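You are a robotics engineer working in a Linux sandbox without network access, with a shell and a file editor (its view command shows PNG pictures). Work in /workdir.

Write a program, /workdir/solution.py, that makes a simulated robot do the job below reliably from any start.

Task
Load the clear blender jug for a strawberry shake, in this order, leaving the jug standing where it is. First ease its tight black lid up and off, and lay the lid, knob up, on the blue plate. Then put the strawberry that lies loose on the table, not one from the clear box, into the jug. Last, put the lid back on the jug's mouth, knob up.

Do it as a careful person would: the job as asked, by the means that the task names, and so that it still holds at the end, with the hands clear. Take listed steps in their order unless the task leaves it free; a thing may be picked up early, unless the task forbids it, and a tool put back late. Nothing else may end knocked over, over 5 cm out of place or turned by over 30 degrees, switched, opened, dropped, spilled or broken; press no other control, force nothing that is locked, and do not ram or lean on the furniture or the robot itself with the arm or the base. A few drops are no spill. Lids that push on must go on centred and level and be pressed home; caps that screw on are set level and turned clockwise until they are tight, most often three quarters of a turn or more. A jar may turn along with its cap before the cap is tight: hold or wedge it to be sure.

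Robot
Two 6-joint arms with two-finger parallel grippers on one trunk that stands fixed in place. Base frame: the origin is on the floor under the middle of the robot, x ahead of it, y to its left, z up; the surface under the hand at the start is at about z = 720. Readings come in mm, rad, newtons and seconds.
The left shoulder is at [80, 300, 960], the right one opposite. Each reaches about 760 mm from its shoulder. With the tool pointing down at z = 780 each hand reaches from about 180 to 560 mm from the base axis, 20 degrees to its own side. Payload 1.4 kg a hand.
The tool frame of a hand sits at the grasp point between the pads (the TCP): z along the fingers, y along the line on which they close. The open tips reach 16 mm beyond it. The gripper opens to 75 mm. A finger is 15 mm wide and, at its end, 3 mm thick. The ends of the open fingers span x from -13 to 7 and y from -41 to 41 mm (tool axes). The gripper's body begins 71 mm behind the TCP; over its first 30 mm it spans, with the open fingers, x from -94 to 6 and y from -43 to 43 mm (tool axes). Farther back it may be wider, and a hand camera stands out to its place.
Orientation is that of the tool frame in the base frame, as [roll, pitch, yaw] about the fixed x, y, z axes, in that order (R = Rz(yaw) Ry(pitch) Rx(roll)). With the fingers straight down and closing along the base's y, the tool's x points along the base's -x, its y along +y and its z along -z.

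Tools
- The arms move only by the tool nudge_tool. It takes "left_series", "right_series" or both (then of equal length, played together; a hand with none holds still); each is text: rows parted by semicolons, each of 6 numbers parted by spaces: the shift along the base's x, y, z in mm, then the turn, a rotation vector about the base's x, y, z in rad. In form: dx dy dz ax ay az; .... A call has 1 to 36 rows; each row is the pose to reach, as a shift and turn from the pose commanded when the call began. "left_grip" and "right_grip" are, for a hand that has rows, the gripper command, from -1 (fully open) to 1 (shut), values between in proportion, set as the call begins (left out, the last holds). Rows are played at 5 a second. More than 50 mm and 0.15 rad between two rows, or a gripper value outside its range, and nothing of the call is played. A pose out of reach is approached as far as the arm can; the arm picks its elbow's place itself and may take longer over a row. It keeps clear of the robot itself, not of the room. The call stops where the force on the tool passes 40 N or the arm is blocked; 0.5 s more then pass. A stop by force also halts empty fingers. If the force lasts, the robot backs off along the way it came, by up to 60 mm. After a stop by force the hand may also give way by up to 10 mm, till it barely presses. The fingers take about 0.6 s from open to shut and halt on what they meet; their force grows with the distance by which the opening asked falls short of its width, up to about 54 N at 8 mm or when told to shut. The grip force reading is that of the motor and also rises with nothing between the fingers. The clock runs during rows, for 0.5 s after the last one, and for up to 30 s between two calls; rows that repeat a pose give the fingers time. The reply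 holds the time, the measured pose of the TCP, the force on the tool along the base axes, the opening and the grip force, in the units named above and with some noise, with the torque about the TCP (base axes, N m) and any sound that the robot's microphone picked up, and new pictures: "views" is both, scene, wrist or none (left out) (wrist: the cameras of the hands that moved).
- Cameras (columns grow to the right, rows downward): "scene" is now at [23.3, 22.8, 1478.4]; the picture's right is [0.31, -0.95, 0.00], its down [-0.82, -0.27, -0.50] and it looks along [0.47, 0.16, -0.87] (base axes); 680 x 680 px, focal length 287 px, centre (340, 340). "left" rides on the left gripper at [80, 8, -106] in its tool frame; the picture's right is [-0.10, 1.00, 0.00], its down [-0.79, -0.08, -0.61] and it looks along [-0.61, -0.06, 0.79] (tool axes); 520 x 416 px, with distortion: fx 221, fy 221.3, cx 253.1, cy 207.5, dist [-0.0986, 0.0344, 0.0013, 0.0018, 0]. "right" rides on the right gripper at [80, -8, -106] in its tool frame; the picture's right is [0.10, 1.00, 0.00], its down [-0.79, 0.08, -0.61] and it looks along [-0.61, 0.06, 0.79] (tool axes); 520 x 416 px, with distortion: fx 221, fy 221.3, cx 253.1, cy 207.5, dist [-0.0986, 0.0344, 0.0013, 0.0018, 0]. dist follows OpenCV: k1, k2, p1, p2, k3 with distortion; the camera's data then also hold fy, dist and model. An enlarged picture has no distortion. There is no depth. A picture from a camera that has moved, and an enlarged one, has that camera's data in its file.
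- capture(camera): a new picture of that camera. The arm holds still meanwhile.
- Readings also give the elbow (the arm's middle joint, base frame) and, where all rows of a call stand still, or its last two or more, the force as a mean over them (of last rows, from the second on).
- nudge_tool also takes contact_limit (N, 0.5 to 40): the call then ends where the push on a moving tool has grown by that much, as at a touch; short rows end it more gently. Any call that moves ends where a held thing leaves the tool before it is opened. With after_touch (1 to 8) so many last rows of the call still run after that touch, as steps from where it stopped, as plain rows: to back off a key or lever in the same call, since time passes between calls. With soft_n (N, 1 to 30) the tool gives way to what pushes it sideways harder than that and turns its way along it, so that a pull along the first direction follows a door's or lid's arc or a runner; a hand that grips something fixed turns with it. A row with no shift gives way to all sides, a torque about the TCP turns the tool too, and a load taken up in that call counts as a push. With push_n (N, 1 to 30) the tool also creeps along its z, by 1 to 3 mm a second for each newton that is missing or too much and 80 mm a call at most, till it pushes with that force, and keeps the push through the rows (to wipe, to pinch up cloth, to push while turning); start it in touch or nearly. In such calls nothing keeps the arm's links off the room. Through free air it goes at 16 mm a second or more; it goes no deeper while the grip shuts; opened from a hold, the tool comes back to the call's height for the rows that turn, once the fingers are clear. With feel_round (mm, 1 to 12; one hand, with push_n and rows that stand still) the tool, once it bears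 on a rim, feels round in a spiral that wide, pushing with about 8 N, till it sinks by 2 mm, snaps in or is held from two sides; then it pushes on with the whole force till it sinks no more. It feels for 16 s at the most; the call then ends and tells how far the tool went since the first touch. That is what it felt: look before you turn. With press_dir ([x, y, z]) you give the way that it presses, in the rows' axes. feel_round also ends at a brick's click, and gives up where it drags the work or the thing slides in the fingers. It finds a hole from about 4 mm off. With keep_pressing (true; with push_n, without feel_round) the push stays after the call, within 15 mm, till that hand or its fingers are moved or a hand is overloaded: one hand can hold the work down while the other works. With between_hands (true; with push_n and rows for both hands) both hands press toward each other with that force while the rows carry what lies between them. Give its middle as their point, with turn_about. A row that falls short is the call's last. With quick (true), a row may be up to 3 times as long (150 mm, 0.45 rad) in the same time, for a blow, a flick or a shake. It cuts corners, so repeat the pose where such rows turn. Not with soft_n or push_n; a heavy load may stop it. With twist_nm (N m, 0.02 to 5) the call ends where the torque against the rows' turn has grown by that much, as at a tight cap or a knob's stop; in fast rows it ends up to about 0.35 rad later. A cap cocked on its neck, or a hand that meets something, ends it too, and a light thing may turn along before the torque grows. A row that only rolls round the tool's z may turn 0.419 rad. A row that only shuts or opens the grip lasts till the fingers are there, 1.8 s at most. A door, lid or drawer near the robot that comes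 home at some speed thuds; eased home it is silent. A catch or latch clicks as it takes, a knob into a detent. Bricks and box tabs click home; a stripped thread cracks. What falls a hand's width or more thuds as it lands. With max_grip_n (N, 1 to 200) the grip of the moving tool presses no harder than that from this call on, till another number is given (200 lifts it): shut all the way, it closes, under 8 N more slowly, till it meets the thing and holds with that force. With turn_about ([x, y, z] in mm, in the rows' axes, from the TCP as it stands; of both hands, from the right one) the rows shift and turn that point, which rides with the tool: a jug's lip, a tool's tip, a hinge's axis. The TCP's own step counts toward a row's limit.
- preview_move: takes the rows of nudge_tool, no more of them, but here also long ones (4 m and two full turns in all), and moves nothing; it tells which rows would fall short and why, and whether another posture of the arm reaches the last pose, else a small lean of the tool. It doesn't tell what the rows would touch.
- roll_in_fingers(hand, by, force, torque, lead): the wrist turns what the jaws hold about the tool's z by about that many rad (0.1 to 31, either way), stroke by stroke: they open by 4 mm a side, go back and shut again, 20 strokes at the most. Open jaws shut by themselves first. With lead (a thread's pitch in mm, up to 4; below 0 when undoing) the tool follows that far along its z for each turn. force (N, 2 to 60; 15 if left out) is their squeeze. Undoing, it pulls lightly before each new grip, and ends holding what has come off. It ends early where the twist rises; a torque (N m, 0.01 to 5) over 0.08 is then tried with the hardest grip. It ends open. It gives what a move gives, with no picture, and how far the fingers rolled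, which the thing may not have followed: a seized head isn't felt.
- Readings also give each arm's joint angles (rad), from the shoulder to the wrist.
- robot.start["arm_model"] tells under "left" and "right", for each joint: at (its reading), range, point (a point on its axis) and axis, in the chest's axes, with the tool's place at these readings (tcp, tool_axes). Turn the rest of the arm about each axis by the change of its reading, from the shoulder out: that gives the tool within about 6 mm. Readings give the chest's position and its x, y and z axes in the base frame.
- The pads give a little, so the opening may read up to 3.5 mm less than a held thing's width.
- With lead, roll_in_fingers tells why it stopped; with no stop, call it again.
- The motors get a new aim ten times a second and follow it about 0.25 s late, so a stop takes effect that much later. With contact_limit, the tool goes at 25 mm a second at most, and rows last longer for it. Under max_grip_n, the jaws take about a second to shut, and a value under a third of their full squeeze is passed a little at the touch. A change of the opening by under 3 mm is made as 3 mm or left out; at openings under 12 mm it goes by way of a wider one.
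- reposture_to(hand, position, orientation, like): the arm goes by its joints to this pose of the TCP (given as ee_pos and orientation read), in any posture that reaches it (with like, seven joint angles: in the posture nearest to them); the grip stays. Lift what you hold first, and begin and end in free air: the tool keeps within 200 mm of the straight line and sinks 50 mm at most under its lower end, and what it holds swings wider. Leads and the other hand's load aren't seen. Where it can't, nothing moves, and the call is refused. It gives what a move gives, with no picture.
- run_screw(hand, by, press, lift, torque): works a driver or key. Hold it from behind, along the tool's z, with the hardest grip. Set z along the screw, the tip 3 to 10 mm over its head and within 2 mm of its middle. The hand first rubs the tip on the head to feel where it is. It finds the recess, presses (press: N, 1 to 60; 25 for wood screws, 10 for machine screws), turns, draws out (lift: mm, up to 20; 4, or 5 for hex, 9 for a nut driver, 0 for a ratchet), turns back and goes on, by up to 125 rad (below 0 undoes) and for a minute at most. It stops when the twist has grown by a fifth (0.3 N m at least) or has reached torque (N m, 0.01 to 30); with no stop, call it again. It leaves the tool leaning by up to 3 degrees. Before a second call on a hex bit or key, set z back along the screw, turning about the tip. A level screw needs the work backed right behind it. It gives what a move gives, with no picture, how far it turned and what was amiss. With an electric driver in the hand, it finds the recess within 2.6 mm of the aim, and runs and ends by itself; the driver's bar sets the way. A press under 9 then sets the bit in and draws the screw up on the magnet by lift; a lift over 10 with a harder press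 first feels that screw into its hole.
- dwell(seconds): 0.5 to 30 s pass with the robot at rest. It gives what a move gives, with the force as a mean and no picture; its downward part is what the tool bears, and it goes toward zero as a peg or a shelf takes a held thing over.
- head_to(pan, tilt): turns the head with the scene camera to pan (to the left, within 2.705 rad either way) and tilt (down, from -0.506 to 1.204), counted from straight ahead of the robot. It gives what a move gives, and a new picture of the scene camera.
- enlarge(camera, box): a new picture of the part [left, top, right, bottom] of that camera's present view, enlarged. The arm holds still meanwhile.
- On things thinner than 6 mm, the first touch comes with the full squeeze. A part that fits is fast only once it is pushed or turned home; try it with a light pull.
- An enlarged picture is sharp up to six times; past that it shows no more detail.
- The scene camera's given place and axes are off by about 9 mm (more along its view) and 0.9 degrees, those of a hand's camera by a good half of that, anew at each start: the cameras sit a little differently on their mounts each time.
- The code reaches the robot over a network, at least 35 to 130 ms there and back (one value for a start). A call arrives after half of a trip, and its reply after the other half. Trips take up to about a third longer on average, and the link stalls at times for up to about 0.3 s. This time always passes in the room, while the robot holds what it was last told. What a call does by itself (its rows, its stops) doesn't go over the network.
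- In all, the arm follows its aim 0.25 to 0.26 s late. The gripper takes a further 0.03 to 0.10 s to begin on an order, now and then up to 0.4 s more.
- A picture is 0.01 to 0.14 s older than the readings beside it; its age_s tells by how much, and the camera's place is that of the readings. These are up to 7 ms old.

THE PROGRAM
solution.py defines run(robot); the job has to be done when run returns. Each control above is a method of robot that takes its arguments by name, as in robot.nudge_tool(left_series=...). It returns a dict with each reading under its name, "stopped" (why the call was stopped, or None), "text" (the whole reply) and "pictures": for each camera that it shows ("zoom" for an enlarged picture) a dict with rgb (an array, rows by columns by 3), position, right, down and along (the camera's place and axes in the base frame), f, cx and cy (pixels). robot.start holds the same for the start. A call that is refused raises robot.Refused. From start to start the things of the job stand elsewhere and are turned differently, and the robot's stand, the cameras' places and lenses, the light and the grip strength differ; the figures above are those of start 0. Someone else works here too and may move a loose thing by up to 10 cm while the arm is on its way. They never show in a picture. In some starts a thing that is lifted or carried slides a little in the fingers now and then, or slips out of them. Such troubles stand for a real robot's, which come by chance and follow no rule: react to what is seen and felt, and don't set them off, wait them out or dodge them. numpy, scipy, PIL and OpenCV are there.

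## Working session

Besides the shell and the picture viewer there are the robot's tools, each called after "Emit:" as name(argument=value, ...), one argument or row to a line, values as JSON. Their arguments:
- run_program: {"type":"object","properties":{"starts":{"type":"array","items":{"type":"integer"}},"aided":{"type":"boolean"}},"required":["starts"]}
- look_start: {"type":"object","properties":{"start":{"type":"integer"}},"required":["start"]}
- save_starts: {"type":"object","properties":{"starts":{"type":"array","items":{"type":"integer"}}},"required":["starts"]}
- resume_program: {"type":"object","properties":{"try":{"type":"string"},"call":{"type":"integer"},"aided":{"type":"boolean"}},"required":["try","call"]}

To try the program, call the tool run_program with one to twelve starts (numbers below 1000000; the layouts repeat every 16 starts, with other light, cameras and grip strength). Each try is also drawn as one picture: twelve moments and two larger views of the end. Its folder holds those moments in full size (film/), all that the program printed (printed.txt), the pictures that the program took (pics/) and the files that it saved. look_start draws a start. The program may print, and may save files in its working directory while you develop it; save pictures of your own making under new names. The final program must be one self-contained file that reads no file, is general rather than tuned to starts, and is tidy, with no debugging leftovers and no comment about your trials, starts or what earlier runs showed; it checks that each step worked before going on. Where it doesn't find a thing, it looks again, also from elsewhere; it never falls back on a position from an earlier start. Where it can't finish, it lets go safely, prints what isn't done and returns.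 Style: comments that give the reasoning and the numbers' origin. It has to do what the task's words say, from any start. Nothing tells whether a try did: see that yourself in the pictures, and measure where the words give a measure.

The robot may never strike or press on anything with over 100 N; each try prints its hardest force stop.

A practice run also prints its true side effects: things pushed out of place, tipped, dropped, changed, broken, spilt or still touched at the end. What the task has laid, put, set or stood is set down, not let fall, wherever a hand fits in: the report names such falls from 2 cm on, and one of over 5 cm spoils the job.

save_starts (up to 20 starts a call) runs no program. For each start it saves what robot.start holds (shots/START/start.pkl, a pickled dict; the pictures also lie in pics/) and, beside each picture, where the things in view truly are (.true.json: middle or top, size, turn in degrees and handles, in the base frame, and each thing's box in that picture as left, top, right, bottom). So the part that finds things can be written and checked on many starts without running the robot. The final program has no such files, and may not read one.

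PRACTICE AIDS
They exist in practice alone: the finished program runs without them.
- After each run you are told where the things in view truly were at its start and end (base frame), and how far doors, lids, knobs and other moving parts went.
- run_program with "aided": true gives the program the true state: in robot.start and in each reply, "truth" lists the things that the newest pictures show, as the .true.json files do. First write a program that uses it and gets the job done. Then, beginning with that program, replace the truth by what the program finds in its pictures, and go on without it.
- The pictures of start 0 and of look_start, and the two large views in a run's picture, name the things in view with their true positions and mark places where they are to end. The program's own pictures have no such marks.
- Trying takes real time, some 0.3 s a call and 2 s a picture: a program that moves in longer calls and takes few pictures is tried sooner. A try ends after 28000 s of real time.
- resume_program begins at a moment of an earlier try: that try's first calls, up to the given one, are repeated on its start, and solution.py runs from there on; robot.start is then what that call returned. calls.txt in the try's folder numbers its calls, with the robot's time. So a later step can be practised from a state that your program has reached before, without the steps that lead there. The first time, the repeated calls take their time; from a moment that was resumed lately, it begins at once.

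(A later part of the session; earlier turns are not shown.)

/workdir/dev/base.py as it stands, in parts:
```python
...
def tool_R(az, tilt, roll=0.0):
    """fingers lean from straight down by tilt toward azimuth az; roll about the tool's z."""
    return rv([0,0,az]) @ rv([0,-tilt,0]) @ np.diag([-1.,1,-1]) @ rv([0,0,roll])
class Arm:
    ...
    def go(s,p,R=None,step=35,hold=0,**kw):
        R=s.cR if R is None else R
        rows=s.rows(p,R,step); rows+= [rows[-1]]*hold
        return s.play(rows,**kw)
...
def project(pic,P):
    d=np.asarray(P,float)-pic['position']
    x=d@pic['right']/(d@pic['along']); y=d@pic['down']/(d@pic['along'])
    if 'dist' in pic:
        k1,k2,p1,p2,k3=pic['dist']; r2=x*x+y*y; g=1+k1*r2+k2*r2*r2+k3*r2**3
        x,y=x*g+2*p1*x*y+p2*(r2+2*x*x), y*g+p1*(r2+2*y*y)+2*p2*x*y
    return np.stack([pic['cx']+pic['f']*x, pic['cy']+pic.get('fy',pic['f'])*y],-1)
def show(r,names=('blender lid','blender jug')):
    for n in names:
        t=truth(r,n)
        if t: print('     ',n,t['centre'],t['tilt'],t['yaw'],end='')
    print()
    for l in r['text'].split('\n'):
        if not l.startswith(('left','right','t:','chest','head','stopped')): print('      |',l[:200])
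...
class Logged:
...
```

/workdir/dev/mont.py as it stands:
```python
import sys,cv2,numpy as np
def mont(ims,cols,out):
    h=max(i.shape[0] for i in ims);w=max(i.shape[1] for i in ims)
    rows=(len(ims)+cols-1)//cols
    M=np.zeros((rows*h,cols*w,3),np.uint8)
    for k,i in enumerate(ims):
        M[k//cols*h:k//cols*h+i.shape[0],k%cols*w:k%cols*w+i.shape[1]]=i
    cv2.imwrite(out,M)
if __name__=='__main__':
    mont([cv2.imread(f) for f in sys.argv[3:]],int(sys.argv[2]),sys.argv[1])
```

View /workdir/dev/m.png

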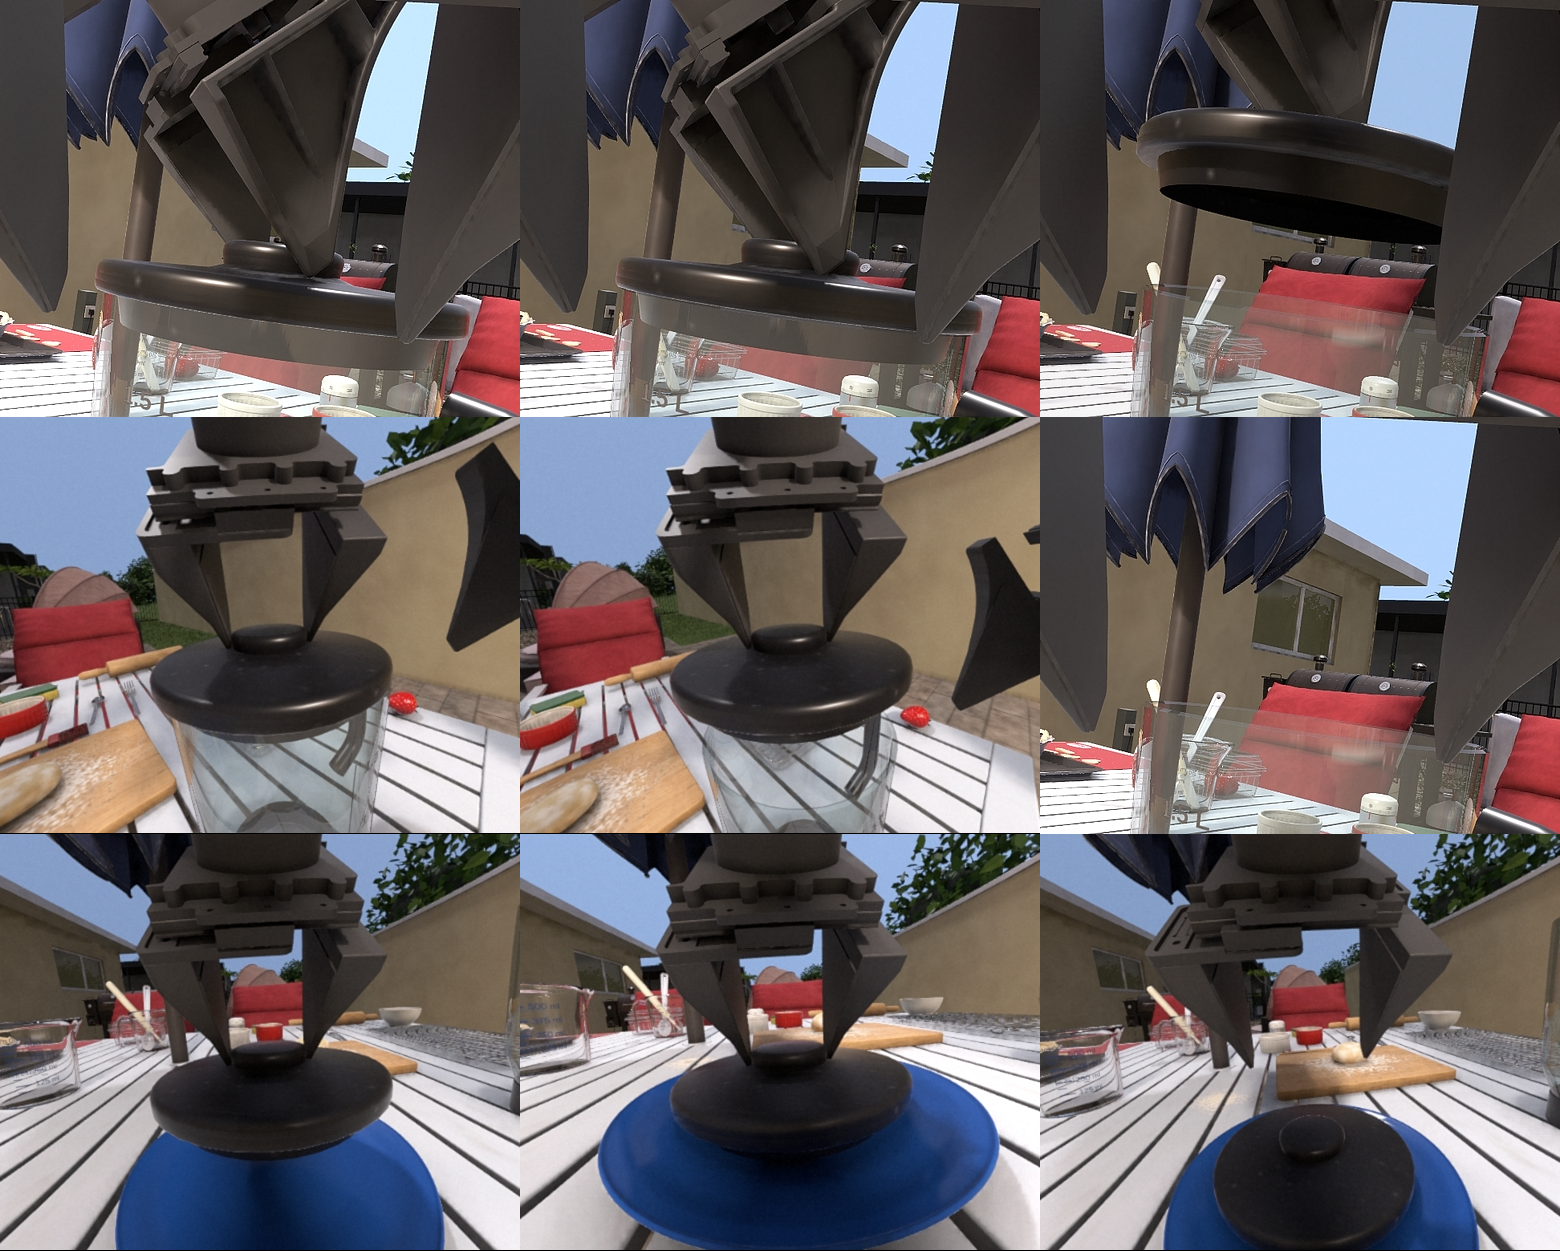

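View /workdir/dev/m1.png

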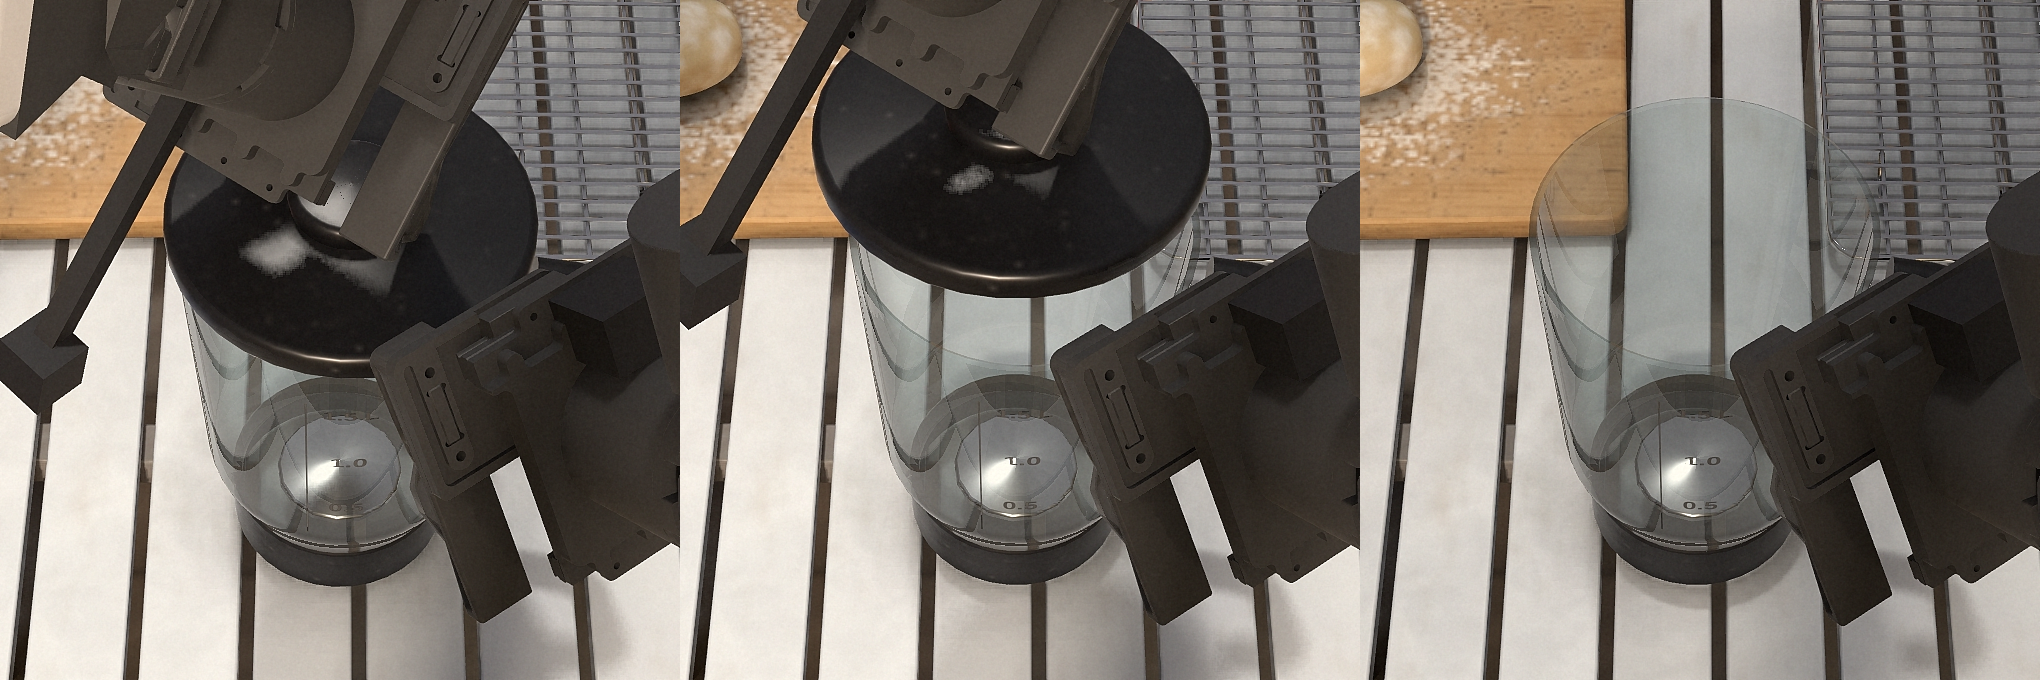

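```bash
cd /workdir; tail -1 runs/007_start14/calls.txt; cat >> dev/base.py <<'E'
def azu(A,c):
    d=np.array(c)-[60,300 if A.side=='left' else -300,0]; az=np.arctan2(d[1],d[0]); return az,np.array([np.cos(az),np.sin(az),0])
def zoomat(robot,cam,pic,P,half):
    m=project(pic,P); h=half if cam=='scene' else half*.8
    return robot.enlarge(camera=cam,box=[m[0]-half,m[1]-h,m[0]+half,m[1]+h])
E
cat dev/base.py > solution.py; cat >> solution.py <<'E'
def run(robot):
    robot=Logged(robot); sc=robot.start['pictures']['scene']
    A=Arm(robot,'left'); B=Arm(robot,'right'); Z=np.array([0,0,1.])
    c=np.array([482,-10,932.]); sb=np.array([503,-352,742.])
    azb,ub=azu(B,c); azs,us=azu(B,sb)
    N=('strawberry','blender jug')
    Rs=tool_R(np.radians(-127+180-20),np.radians(20))
    B.go(B.cp-ub*50+Z*30)
    r=B.go(sb+Z*100,Rs,views='both'); show(r,N)
    r=B.go(sb+Z*50,Rs,views='wrist'); show(r,N)
    r=B.go(sb+Z*5,Rs,step=10,views='wrist'); show(r,N)
    r=B.go(B.cp,grip=1,max_grip_n=5,hold=8,views='wrist'); show(r,N)
    r=B.go(B.cp+Z*120,step=20,views='wrist'); show(r,N)
    Rj=tool_R(azb,np.radians(30))
    r=B.go([B.cp[0],B.cp[1],1000],tool_R(azs,np.radians(30)))
    r=B.go(c+ub*0+Z*60,Rj,views='both'); show(r,N)
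    zoomat(robot,'scene',sc,c-Z*70,57)
    for i in range(7):
        r=B.go(B.cp-Z*(20 if i<4 else 10),step=5,views='wrist'); show(r,N)
    zoomat(robot,'scene',sc,c-Z*70,57)
    r=B.go(B.cp,grip=-.7,hold=4,views='wrist'); show(r,N)
    r=B.go(B.cp+Z*120,step=20,views='both'); show(r,N)
    r=B.go([400,-300,1000],tool_R(0,np.radians(30)),views='both'); show(r,N)
    zoomat(robot,'scene',sc,c-Z*70,57)
E
```

```text
33 33.4 s nudge_tool
```

Emit:
resume_program(
  try="runs/007_start14",
  call=33,
  aided=true,
)

```text
start 14: the program ran to its end; ended at 66 s after 21 calls; force stops 0; side effects: none; picture: runs/008_start14/film.png
truly, at the start (base frame, mm): blender lid middle [482.0, -12.0, 932.0], turned -93.0 degrees; side plate middle [481.0, 291.0, 730.0], turned 121.0 degrees; strawberry middle [503.0, -352.0, 742.0], turned -127.0 degrees; blender jug middle [481.0, -37.0, 823.0], turned -93.0 degrees; dough ball middle [755.0, 182.0, 753.0]; pastry board middle [750.0, 180.0, 728.0], turned -88.0 degrees
truly, at the end (base frame, mm): blender lid middle [490.0, 292.0, 746.0], turned -58.0 degrees; side plate middle [481.0, 291.0, 730.0], turned 121.0 degrees; strawberry middle [457.0, -17.0, 778.0], turned 138.0 degrees; blender jug middle [479.0, -34.0, 823.0], turned -94.0 degrees; dough ball middle [755.0, 182.0, 753.0]; pastry board middle [750.0, 180.0, 728.0], turned -88.0 degrees; glass measuring jug middle [665.0, 643.0, 779.0], turned -33.0 degrees
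.0, 823.0] 0 -93.0
right t 51.6 cmd [482. -10. 972.] p [481.7 -11.9 972.6] dR [-0.47 -0.07 -0.22] f [1.6 1.  1.9] tq [-0.02, 0.05, -0.06] w 37.0 7.4 stop None
      strawberry [476.0, 3.0, 968.0] 12 -129.0      blender jug [482.0, -35.0, 823.0] 0 -93.0
right t 52.9 cmd [482. -10. 952.] p [481.8 -12.3 950.9] dR [-0.57  0.07 -0.16] f [4.2 2.5 2.8] tq [0.0, 0.05, -0.07] w 37.0 6.2 stop None
      strawberry [477.0, 3.0, 946.0] 12 -129.0      blender jug [482.0, -35.0, 823.0] 0 -93.0
right t 54.3 cmd [482. -10. 932.] p [481.3 -11.9 932.1] dR [-0.5  -0.03 -0.04] f [1.1 1.4 1.8] tq [-0.01, 0.07, -0.02] w 37.0 6.4 stop None
      strawberry [476.0, 3.0, 927.0] 12 -129.0      blender jug [482.0, -35.0, 823.0] 0 -93.0
right t 55.7 cmd [482. -10. 912.] p [482.7 -11.  914.2] dR [-0.45 -0.27 -0.1 ] f [0.3 0.8 1.4] tq [-0.03, 0.09, -0.06] w 37.0 6.9 stop None
      strawberry [478.0, 4.0, 910.0] 12 -129.0      blender jug [482.0, -35.0, 823.0] 0 -93.0
right t 58.0 cmd [484.   -9.7 903.8] p [484.   -9.7 903.8] dR [0. 0. 0.] f [4.9 2.8 0.5] tq [-0.04, 0.07, 0.03] w 8.0 0.1 stop stopped in row 2 (right hand): the held thing left the tool; the commanded pose is now the measured one
      strawberry [459.0, -19.0, 777.0] 82 138.0      blender jug [482.0, -35.0, 823.0] 0 -93.0
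      | heard: thud
right t 59.0 cmd [484.   -9.7 893.8] p [485.5  -9.1 899.9] dR [ 0.22 -0.4  -0.14] f [0.3 0.2 1.6] tq [-0.05, 0.08, 0.02] w 0.2 0.1 stop None
      strawberry [459.0, -19.0, 777.0] 82 138.0      blender jug [482.0, -35.0, 823.0] 0 -93.0
right t 60.0 cmd [484.   -9.7 883.8] p [484.3  -9.1 892.2] dR [ 0.29 -0.5  -0.09] f [-1.  -2.   1.4] tq [-0.01, 0.06, 0.0] w 0.2 0.1 stop None
      strawberry [459.0, -19.0, 777.0] 82 138.0      blender jug [482.0, -35.0, 823.0] 0 -93.0
right t 62.0 cmd [484.   -9.7 883.8] p [485.2  -9.6 891.1] dR [ 0.02 -0.55 -0.23] f [-1.9 -2.2  1.6] tq [0.02, 0.06, 0.04] w 64.0 0.1 stop None
      strawberry [457.0, -17.0, 778.0] 81 138.0      blender jug [479.0, -34.0, 823.0] 0 -94.0
right t 63.9 cmd [ 484.    -9.7 1003.8] p [ 484.6  -10.9 1005.2] dR [-0.31 -0.08 -0.12] f [-9.8 -7.3 -6.1] tq [0.07, -0.09, 0.01] w 64.0 0.1 stop None
      strawberry [457.0, -17.0, 778.0] 81 138.0      blender jug [479.0, -34.0, 823.0] 0 -94.0
right t 66.2 cmd [ 400. -300. 1000.] p [ 401.3 -298.5  999.1] dR [-0.52 -0.2  -0.21] f [5.7 0.9 3. ] tq [-0.02, -0.03, -0.07] w 64.0 0.0 stop None
      strawberry [457.0, -17.0, 778.0] 81 138.0      blender jug [479.0, -34.0, 823.0] 0 -94.0
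```

```bash
cd /workdir; head -16 runs/008_start14/printed.txt; cd runs/008_start14/pics; ls *.png | tr '\n' ' '; python3 - <<'E'
import sys,glob; sys.path.insert(0,'/workdir/dev')
from mont import *
f=sorted(glob.glob('*right.png'))
mont([cv2.imread(f[i])[::-1,::-1] for i in (1,3,4,5,6,10)],3,'/workdir/dev/m.png')
E
```

```text
right t 34.4 cmd [ 331.99 -113.42  949.8 ] p [ 336.9 -111.1  951.7] dR [-0.   -1.04  0.04] f [3.3 1.5 0.7] tq [0.1, -0.08, 0.05] w 75.0 0.1 stop None
right t 36.7 cmd [ 503. -352.  842.] p [ 502.1 -350.2  841.9] dR [-0.23 -0.49  0.21] f [-5.3  0.7 -0.8] tq [0.07, -0.06, -0.07] w 75.0 0.1 stop None
      strawberry [503.0, -352.0, 742.0] 0 -127.0      blender jug [482.0, -35.0, 823.0] 0 -93.0
right t 37.7 cmd [ 503. -352.  792.] p [ 507.1 -350.6  795.7] dR [-0.29 -0.8   0.24] f [ 0.4 -0.3  2.4] tq [0.05, 0.08, -0.02] w 75.0 0.1 stop None
      strawberry [503.0, -352.0, 742.0] 0 -127.0      blender jug [482.0, -35.0, 823.0] 0 -93.0
right t 39.3 cmd [ 503. -352.  747.] p [ 507.  -350.7  749.9] dR [-0.35 -0.7   0.36] f [0.7 0.2 1.7] tq [0.06, 0.08, -0.01] w 75.0 0.0 stop None
      strawberry [503.0, -352.0, 742.0] 0 -127.0      blender jug [482.0, -35.0, 823.0] 0 -93.0
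right t 44.0 cmd [ 503. -352.  747.] p [ 506.1 -351.2  747.8] dR [-0.51 -0.95  0.32] f [-1.2  0.3  0.9] tq [0.01, 0.0, -0.02] w 37.0 6.9 stop None
      strawberry [504.0, -354.0, 742.0] 0 -130.0      blender jug [482.0, -35.0, 823.0] 0 -93.0
right t 45.8 cmd [ 503. -352.  867.] p [ 501.1 -351.2  854.7] dR [-0.37  0.72  0.35] f [ 0.1  0.1 -2.2] tq [0.0, -0.06, -0.03] w 37.0 6.5 stop None
      strawberry [498.0, -353.0, 847.0] 2 -130.0      blender jug [482.0, -35.0, 823.0] 0 -93.0
right t 47.5 cmd [ 503. -352. 1000.] p [ 503.2 -353.8  987.3] dR [-0.36  1.57  0.29] f [ 3.1 -0.6 -1.7] tq [0.04, -0.12, 0.09] w 37.0 6.9 stop None
right t 50.1 cmd [482. -10. 992.] p [479.3 -13.6 991.2] dR [-0.53  0.02 -0.16] f [-3.7 -3.3 -2.4] tq [0.01, -0.01, 0.03] w 37.0 7.1 stop None
      strawberry [474.0, 1.0, 986.0] 12 -129.0      blender jug [482.0, -35.0, 823.0] 0 -93.0
right t 51.6 cmd [482. -10. 972.] p [481.7 -11.9 972.6] dR [-0.47 -0.07 -0.22] f [1.6 1.  1.9] tq [-0.02, 0.05, -0.06] w 37.0 7.4 stop None
      strawberry [476.0, 3.0, 968.0] 12 -129.0      blender jug [482.0, -35.0, 823.0] 0 -93.0
039_left.png 039_scene.png 041_right.png 041_scene.png 042_right.png 043_right.png 044_right.png 046_right.png 048_right.png 048_scene.png 049_zoom.png 050_right.png 051_right.png 052_right.png 053_right.png 055_right.png 056_right.png 057_right.png 058_zoom.png 059_right.png 061_right.png 061_scene.png 062_right.png 062_scene.png 063_zoom.png 
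```

View /workdir/dev/m.png

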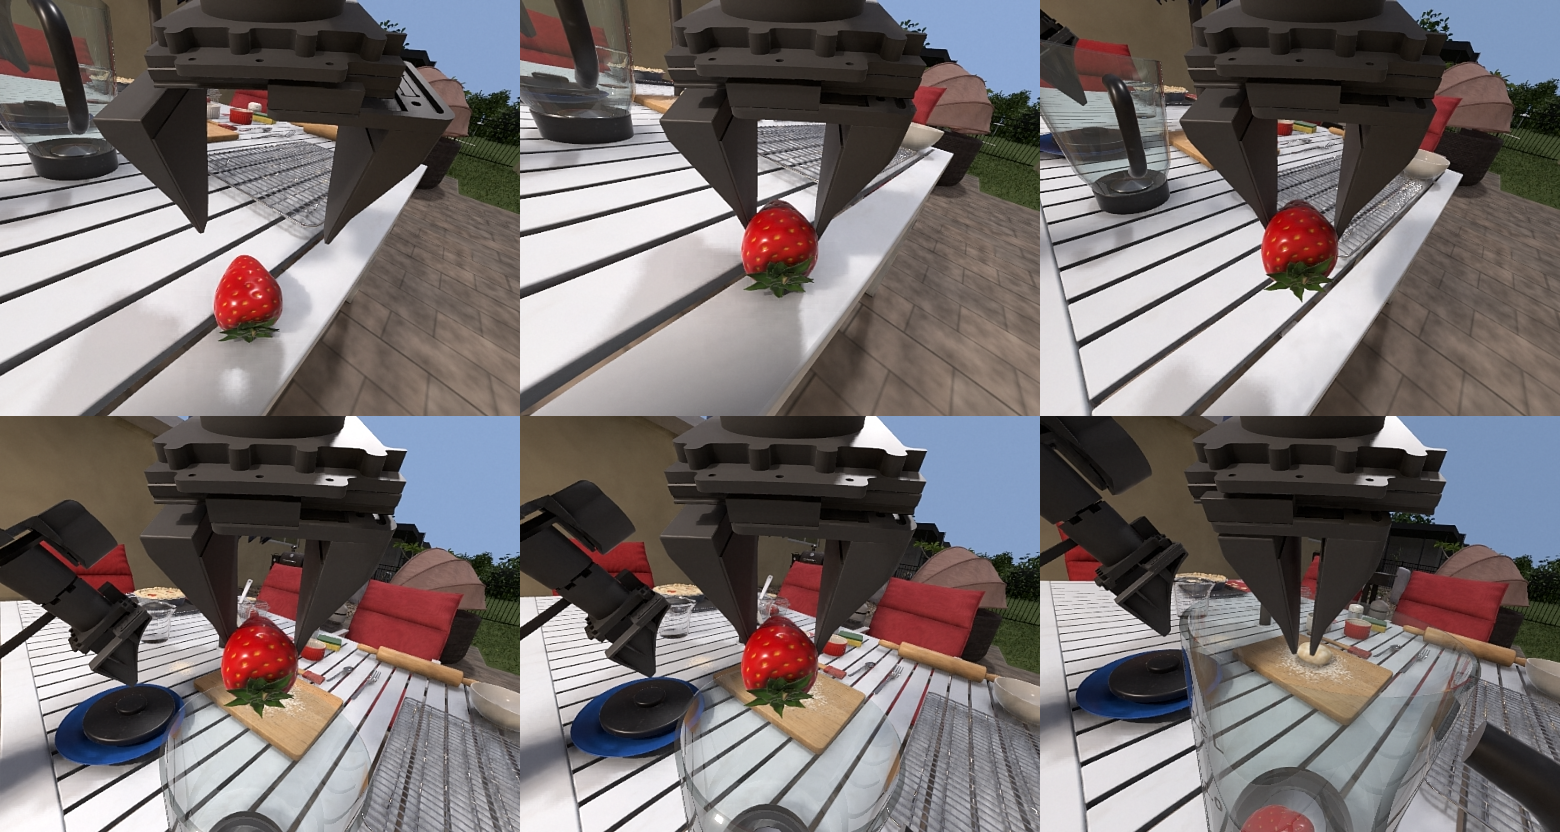

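```bash
cd /workdir; python3 - <<'E'
import sys; sys.path.insert(0,'/workdir/dev')
from mont import *
ims=[]
for f in ('042_right','056_right'):
    im=cv2.imread(f'runs/008_start14/pics/{f}.png')[160:320,100:440]
    im=cv2.resize(im,None,fx=4,fy=4,interpolation=cv2.INTER_CUBIC)
    im=(255*(im/255.)**.6).astype(np.uint8)
    for x in range(100,440,20): cv2.line(im,((x-100)*4+2,0),((x-100)*4+2,8),(0,255,255)); cv2.putText(im,str(x),((x-100)*4-10,20),0,.4,(0,0,255))
    for y in range(160,320,20): cv2.line(im,(0,(y-160)*4+2),(8,(y-160)*4+2),(0,255,255)); cv2.putText(im,str(y),(10,(y-160)*4+6),0,.4,(0,0,255))
    ims.append(im)
mont(ims,1,'dev/m.png')
E
cat runs/008_start14/pics/042_right.json
```

```text
{"position": [417.4, -417.0, 866.7], "right": [-0.6218, 0.7818, -0.0466], "down": [0.3877, 0.359, 0.849], "along": [0.6805, 0.5098, -0.5263], "f": 221.0, "cx": 253.1, "cy": 207.5, "fy": 221.3, "dist": [-0.0986, 0.0344, 0.0013, 0.0018, 0], "model": "radial", "age_s": 0.031}
```

View /workdir/dev/m.png

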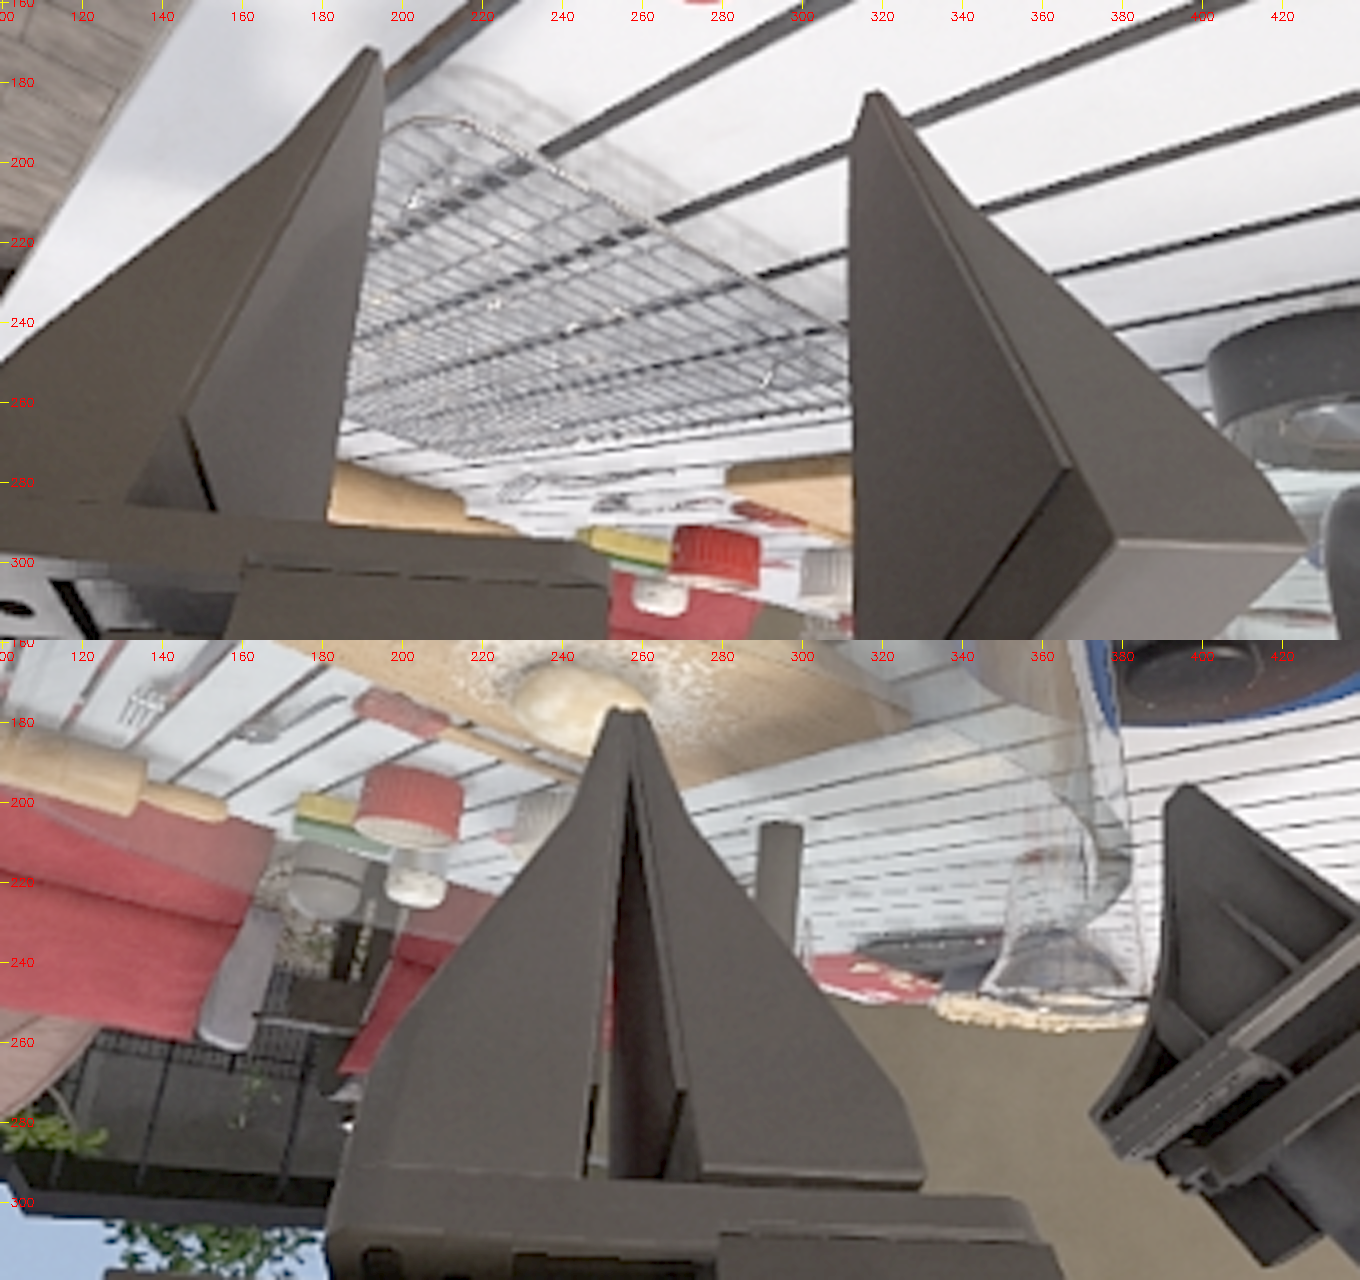

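```bash
cd /workdir; cat > dev/vis.py <<'E'
import numpy as np, cv2
from scipy.spatial.transform import Rotation as Rot
UP = np.array([0.0, 0.0, 1.0])
def turn(v): return Rot.from_rotvec(v).as_matrix()
def turn_of(R): return Rot.from_matrix(R).as_rotvec()
def unit(v): return np.asarray(v, float) / np.linalg.norm(v, axis=-1, keepdims=True)

class View:
    """One picture with its camera; shift corrects the camera's place."""
    def __init__(self, pic, shift=(0, 0, 0)):
        self.rgb = np.asarray(pic["rgb"])
        self.eye = np.asarray(pic["position"], float) + shift
        self.axes = Rot.from_matrix([pic["right"], pic["down"], pic["along"]]).as_matrix()
        self.f = np.array([pic["f"], pic.get("fy") or pic["f"]], float)
        self.centre = np.array([pic["cx"], pic["cy"]], float)
        self.dist = np.asarray(pic["dist"], float) if pic.get("dist") is not None else np.zeros(5)
        self.size = np.array(self.rgb.shape[1::-1])

    def pixel(self, points):
        local = (np.asarray(points, float) - self.eye) @ self.axes.T
        depth = np.maximum(local[..., 2], 1.0)
        x, y = local[..., 0] / depth, local[..., 1] / depth
        k1, k2, p1, p2, k3 = self.dist
        r2 = x * x + y * y
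        gain = 1 + r2 * (k1 + r2 * (k2 + r2 * k3))
        bent = np.stack([x * gain + 2 * p1 * x * y + p2 * (r2 + 2 * x * x),
                         y * gain + p1 * (r2 + 2 * y * y) + 2 * p2 * x * y], -1)
        return bent * self.f + self.centre

    def ray(self, pixels):
        flat = (np.reshape(pixels, (-1, 1, 2)) - self.centre) / self.f
        xy = cv2.undistortPoints(flat, np.eye(3), self.dist).reshape(np.shape(pixels))
        return unit(np.concatenate([xy, np.ones_like(xy[..., :1])], -1) @ self.axes)

    def on_plane(self, pixels, z):
        ray = self.ray(pixels)
        return self.eye + ray * (z - self.eye[2]) / np.minimum(ray[..., 2:], -1e-6)

    def shows(self, pixels, margin=2):
        return np.all((pixels >= margin) & (pixels < self.size - 1 - margin), -1)

    def lightness(self):
        return np.log(self.rgb.max(2).astype(np.float32) + 20)

def sample(image, pixels):
    grid = np.asarray(pixels, np.float32).reshape(-1, pixels.shape[-2], 2)
    out = cv2.remap(image, grid, None, cv2.INTER_LINEAR, borderMode=cv2.BORDER_REPLICATE)
    return out.reshape(pixels.shape[:-1] + image.shape[2:])

def edge_offsets(image, pixels, normals, reach):
    """For each outline point: how far out along its normal the picture rises most, and by how much."""
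    steps = np.arange(-reach - 1.5, reach + 1.6, 0.5)
    side = normals[:, ::-1] * [1, -1]
    lines = pixels[:, None] + normals[:, None] * steps[:, None]
    profile = sum(sample(image, lines + side[:, None] * k) for k in (-1, 0, 1)) / 3
    rise = profile[:, 4:] - profile[:, :-4]
    steps = steps[2:-2]
    best = 1 + np.argmax((rise * (1 - 0.5 * (steps / reach) ** 2))[:, 1:-1], 1)
    a, b, c = (rise[np.arange(len(rise)), best + k] for k in (-1, 0, 1))
    between = np.clip((a - c) / np.minimum(2 * (a - 2 * b + c), -1e-6), -1, 1)
    return steps[best] + 0.5 * between, b

def fit_edges(view, image, outline, start, spread, reaches, contrast=0.15):
    """Moves a model's outline onto the picture's dark-to-light edges."""
    start, spread = np.asarray(start, float), np.asarray(spread, float)
    values = start.copy()
    for reach in reaches:
        place, normals = outline(values)
        pixels = view.pixel(place(values))
        offsets, rise = edge_offsets(image, pixels, normals, reach)
        seen = view.shows(pixels)
        trust = np.clip(rise / contrast - 1, 0, 1) * seen
        slopes = np.stack([np.sum((view.pixel(place(values + d)) - pixels) * normals, 1)
                           for d in np.diag(spread * 0.01)], 1) * 100
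        step = np.zeros(len(values))
        for width in (reach, reach / 2, reach / 3, max(reach / 4, 0.7)):
            weight = trust / (1 + ((offsets - slopes @ step) / width) ** 2) ** 2
            step = np.linalg.solve((slopes.T * weight) @ slopes + np.eye(len(values)),
                                   (slopes.T * weight) @ offsets + (start - values) / spread)
        values += step * spread
    agree = (np.abs(offsets - slopes @ step) < 1.2) & (trust > 0.3)
    DBG.update(px=pixels, agree=agree, off=offsets - slopes @ step, nrm=normals, cov=np.sqrt(np.diag(np.linalg.inv((slopes.T * weight) @ slopes + np.eye(len(values)))))*spread)
    return values, agree.mean()
DBG={}
E
cat > dev/util.py <<'E'
import json,cv2,numpy as np,pickle,glob
from mont import mont
np.set_printoptions(precision=2, suppress=True, linewidth=170)
def load(path):
    path=path.replace('.png','')
    d=json.load(open(path+'.json')); d['rgb']=cv2.imread(path+'.png')[:,:,::-1].copy(); return d
def start(s): return pickle.load(open(f'/workdir/shots/{s}/start.pkl','rb'))
def true(s,cam='scene'): return {t['name']:t for t in json.load(open(f'/workdir/shots/{s}/pics/000_{cam}.true.json'))['things']}
def draw(view,DBG,k=1,im=None):
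    if im is None: im=cv2.resize(view.rgb[:,:,::-1],None,fx=k,fy=k,interpolation=cv2.INTER_CUBIC)
    for p,a in zip(DBG['px'],DBG['agree']):
        cv2.circle(im,tuple(np.round(((p+.5)*k-.5)*16).astype(int).tolist()),16,(0,255,0) if a else (0,0,255),-1,cv2.LINE_AA,4)
    return im
E
cat > dev/t.py <<'E'
from vis import *; from util import *
def toolview(pic,side):
    s=1 if side=='left' else -1
    p=dict(pic); p['position']=[80,8*s,-106]; return p
st=start(14); R=Rot.from_euler('xyz',st['right_orientation']).as_matrix(); p=st['pictures']['right']
print((p['position']-st['right_ee_pos'])@R, np.array([p['right'],p['down'],p['along']])@R)
def tv(st,side,pic=None):
    R=Rot.from_euler('xyz',st[side+'_orientation']).as_matrix(); p=dict(st['pictures'][side])
    p['position']=(p['position']-st[side+'_ee_pos'])@R
    for k in ('right','down','along'): p[k]=p[k]@R
    if pic is not None: p['rgb']=pic
    return View(p)
v=tv(st,'right')
def tri(a,b,dy):
    ra,rb=v.ray(np.array(a,float)),v.ray(np.array(b,float))
    t=np.linalg.lstsq(np.c_[ra,-rb],np.array([0,dy,0.]),rcond=None)[0]; return v.eye+ra*t[0]
print('tip',tri((320,182.5),(260,177),37.4),tri((191,171.5),(252,176.5),-37.4))
print('knee',tri((341,210),(272,205),37.4),tri((170,196),(240,203),-37.4))
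print('out',tri((415,275),(321,270),37.4),tri((426,296),(330,293),37.4))
def ony(a,y):
    r=v.ray(np.array(a,float)); return v.eye+r*(y-v.eye[1])/r[1]
print(ony((195,178),-37.5),ony((182,286),-37.5),ony((312,196),37.5),ony((312.5,300),37.5))
E
cd dev; python3 t.py
```

```text
[  79.9    -7.19 -105.5 ] [[ 0.1   1.   -0.  ]
 [-0.79  0.08 -0.61]
 [-0.61  0.06  0.79]]
tip [13.43 41.01 11.01] [ 12.19 -38.52  13.22]
knee [ 12.25  46.79 -14.13] [  9.98 -44.57 -10.51]
out [ 17.04  60.73 -58.06] [ 13.28  63.61 -64.47]
[  4.87 -37.5   18.06] [-37.44 -37.5  -33.59] [ 4.89 37.5   8.1 ] [-32.3   37.5  -40.99]
```

```bash
cd /workdir; cat > dev/t.py <<'E'
from vis import *; from util import *
import vis
def tv(st,side,pic=None):
    R=Rot.from_euler('xyz',st[side+'_orientation']).as_matrix(); p=dict(st['pictures'][side])
    p['position']=(p['position']-st[side+'_ee_pos'])@R
    for k in ('right','down','along'): p[k]=p[k]@R
    return View(p)
M=np.array([[-36,37.5,-30],[-2,37.5,13],[6,39.3,16.5],[5.5,45.7,-8.3],[9,60,-52]])
def model(M):
    a=np.linspace(0,1,14)[:,None]; b=np.linspace(.15,.9,6)[:,None]
    segs=[(M[0],M[1],a),(M[2],M[3],b),(M[3],M[4],a[1:])]
    P=np.vstack([p+(q-p)*t for p,q,t in segs]); T=np.vstack([np.tile(q-p,(len(t),1)) for p,q,t in segs])
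    return P,T
def fit(v,M,reaches=(14,8,4,3)):
    P,T=model(M); m=np.array([1,-1,1])
    P=np.vstack([P,P*m]); T=np.vstack([T,-T*m])
    def outline(x):
        t=unit(v.pixel(P+x+unit(T))-v.pixel(P+x))
        return (lambda x:P+x), t[:,::-1]*[1,-1]
    return fit_edges(v,v.lightness(),outline,[0,0,0],[5,5,5],reaches,0.1)
V=[tv(start(s),side) for s in range(16) for side in ('left','right')]
for it in range(4):
    X=[];A=[];b=[];ims=[]
    for v in V:
        x,q=fit(v,M); X.append(np.r_[x,q]); D=dict(vis.DBG); ims.append(draw(v,D,2)[300:660,160:880])
        def px(M):
            P,T=model(M); return v.pixel(np.vstack([P,P*[1,-1,1]])+x)
        Jm=np.stack([np.sum((px(M+d.reshape(M.shape))-px(M))*D['nrm'],1) for d in np.eye(M.size)],1)
        k=np.abs(D['off'])<2.5; A.append(Jm[k]); b.append(D['off'][k])
    X=np.array(X); A=np.vstack(A); b=np.concatenate(b)
    free=np.ones(M.shape,bool); free[:2,1]=False; free=free.ravel()
    d=np.zeros(M.size); d[free]=np.linalg.solve(A[:,free].T@A[:,free]+3*np.eye(free.sum()),A[:,free].T@b)
    M=M+d.reshape(M.shape); M[:,[0,2]]+=X[:,[0,2]].mean(0)
    print(X.mean(0),X.std(0),b.std())
print(M); print(X[::2].T);print(X[1::2].T)
mont([ims[i] for i in (0,3,12,29)],2,'m.png')
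E
cd dev; python3 t.py
```

```text
[ 0.06 -0.62  0.63  0.84] [4.59 3.15 5.61 0.05] 0.7721280844914944
[-0.02 -0.64 -0.    0.96] [4.62 3.17 5.68 0.03] 0.5061759083406394
[-0.02 -0.64 -0.    0.96] [4.61 3.17 5.69 0.03] 0.5002928936239279
[-0.01 -0.64 -0.01  0.96] [4.6  3.16 5.7  0.03] 0.4959073098061428
[[-35.28  37.5  -29.88]
 [ -3.19  37.5   14.59]
 [  8.77  38.83  16.95]
 [  7.36  45.12 -11.18]
 [  8.19  60.66 -51.16]]
[[  0.17   1.75   6.6    3.97  -0.95  -1.28  -2.62   9.95  -5.66   0.32   2.77  -1.15  -4.07   4.35  -7.16   0.14]
 [ -2.42  -2.82   2.79  -4.12  -1.11   0.14  -2.13  -2.16   1.3    2.36   2.94  -6.83   8.57   5.23  -0.61  -3.49]
 [ -4.73   2.78  -1.55   0.26   1.03   1.74  -0.39 -10.14  11.81  -0.95  -0.56  -3.19   6.43  -5.87   4.52   3.61]
 [  0.98   0.95   0.94   0.94   1.     0.97   0.92   0.86   0.97   0.97   0.95   0.94   0.97   1.     0.97   0.98]]
[[ -1.42 -13.49   2.36  -0.55  -1.06  -8.9    1.63   3.92  -1.25  -1.17   0.68  -2.65   5.48   5.09   4.83  -1.02]
 [ -1.44  -0.71   2.36  -1.27  -1.23   1.39  -1.35  -3.48  -5.65  -0.51  -1.94   2.59  -1.58  -5.66   1.59  -1.21]
 [  1.48  12.34  -6.83  -1.41   2.59  15.67  -6.01  -5.54   0.61  -4.45  -6.95   3.72  -4.64  -1.88  -0.68  -3.04]
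 [  0.95   0.95   0.92   0.97   0.97   0.98   0.98   0.98   0.97   0.98   0.95   0.95   0.86   0.97   0.94   0.98]]
```

View /workdir/dev/m.png

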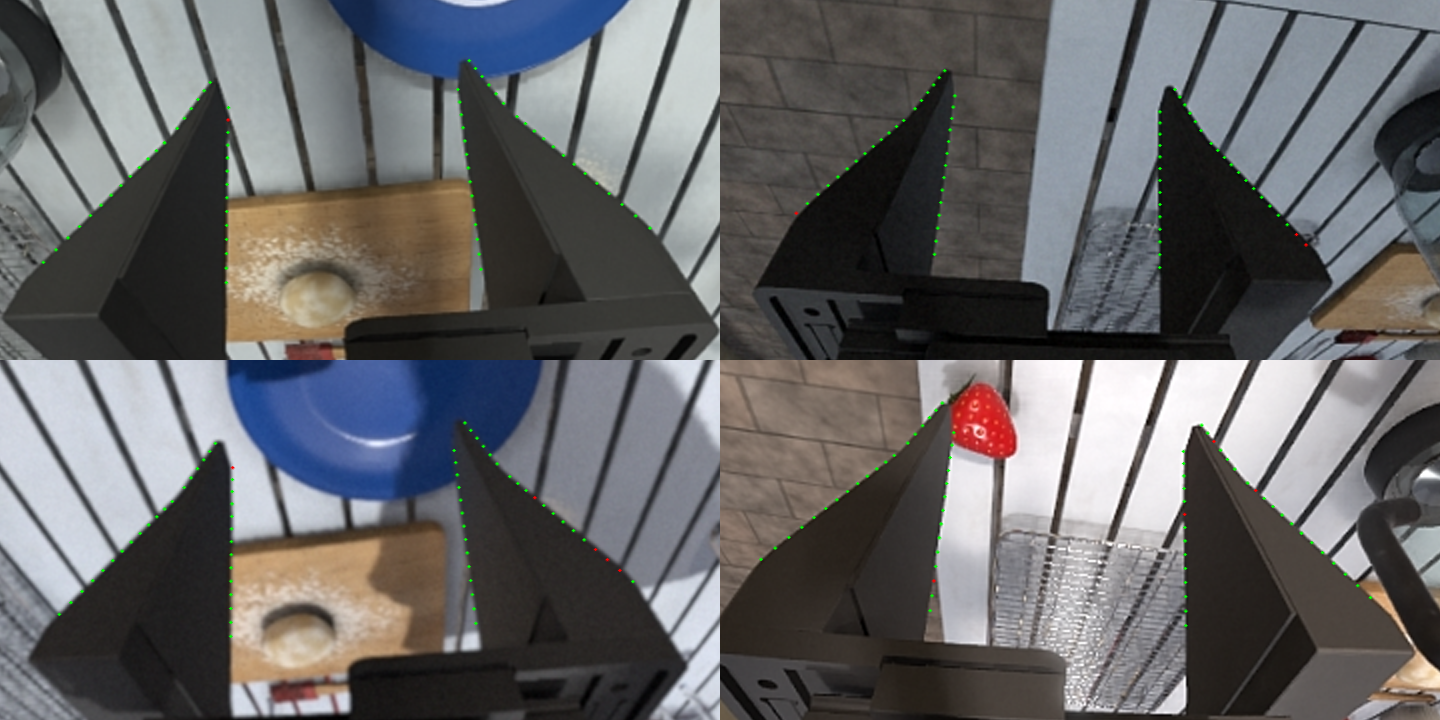

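```bash
cd /workdir; python3 - <<'E'
import sys; sys.path.insert(0,'/workdir/dev')
from mont import *
ims=[]
for f,box in (('runs/007_start14/pics/021_zoom',(80,90,330,250)),('runs/003_start14/pics/007_zoom',(140,30,390,140)),('runs/003_start14/pics/005_zoom',(160,125,410,245))):
    im=cv2.imread(f+'.png')[::-1,::-1][box[1]:box[3],box[0]:box[2]]
    im=cv2.resize(im,None,fx=4,fy=4,interpolation=cv2.INTER_CUBIC)
    ims.append((255*(im/255.)**.6).astype(np.uint8))
cv2.imwrite('dev/m.png',cv2.resize(np.vstack(ims),None,fx=.8,fy=.8))
E
cat runs/007_start14/pics/021_zoom.json runs/003_start14/pics/007_zoom.json
```

```text
{"position": [268.8, -165.6, 926.9], "right": [-0.6138, 0.7871, -0.0626], "down": [-0.0087, 0.0725, 0.9973], "along": [0.7895, 0.6126, -0.0378], "f": 620.3, "cx": 286.5, "cy": 173.4, "age_s": 0.016}{"position": [294.2, 137.1, 933.9], "right": [0.6497, 0.7572, 0.068], "down": [0.0453, -0.1278, 0.9908], "along": [0.7588, -0.6406, -0.1173], "f": 416.9, "cx": 246.8, "cy": 257.2, "age_s": 0.046}
```

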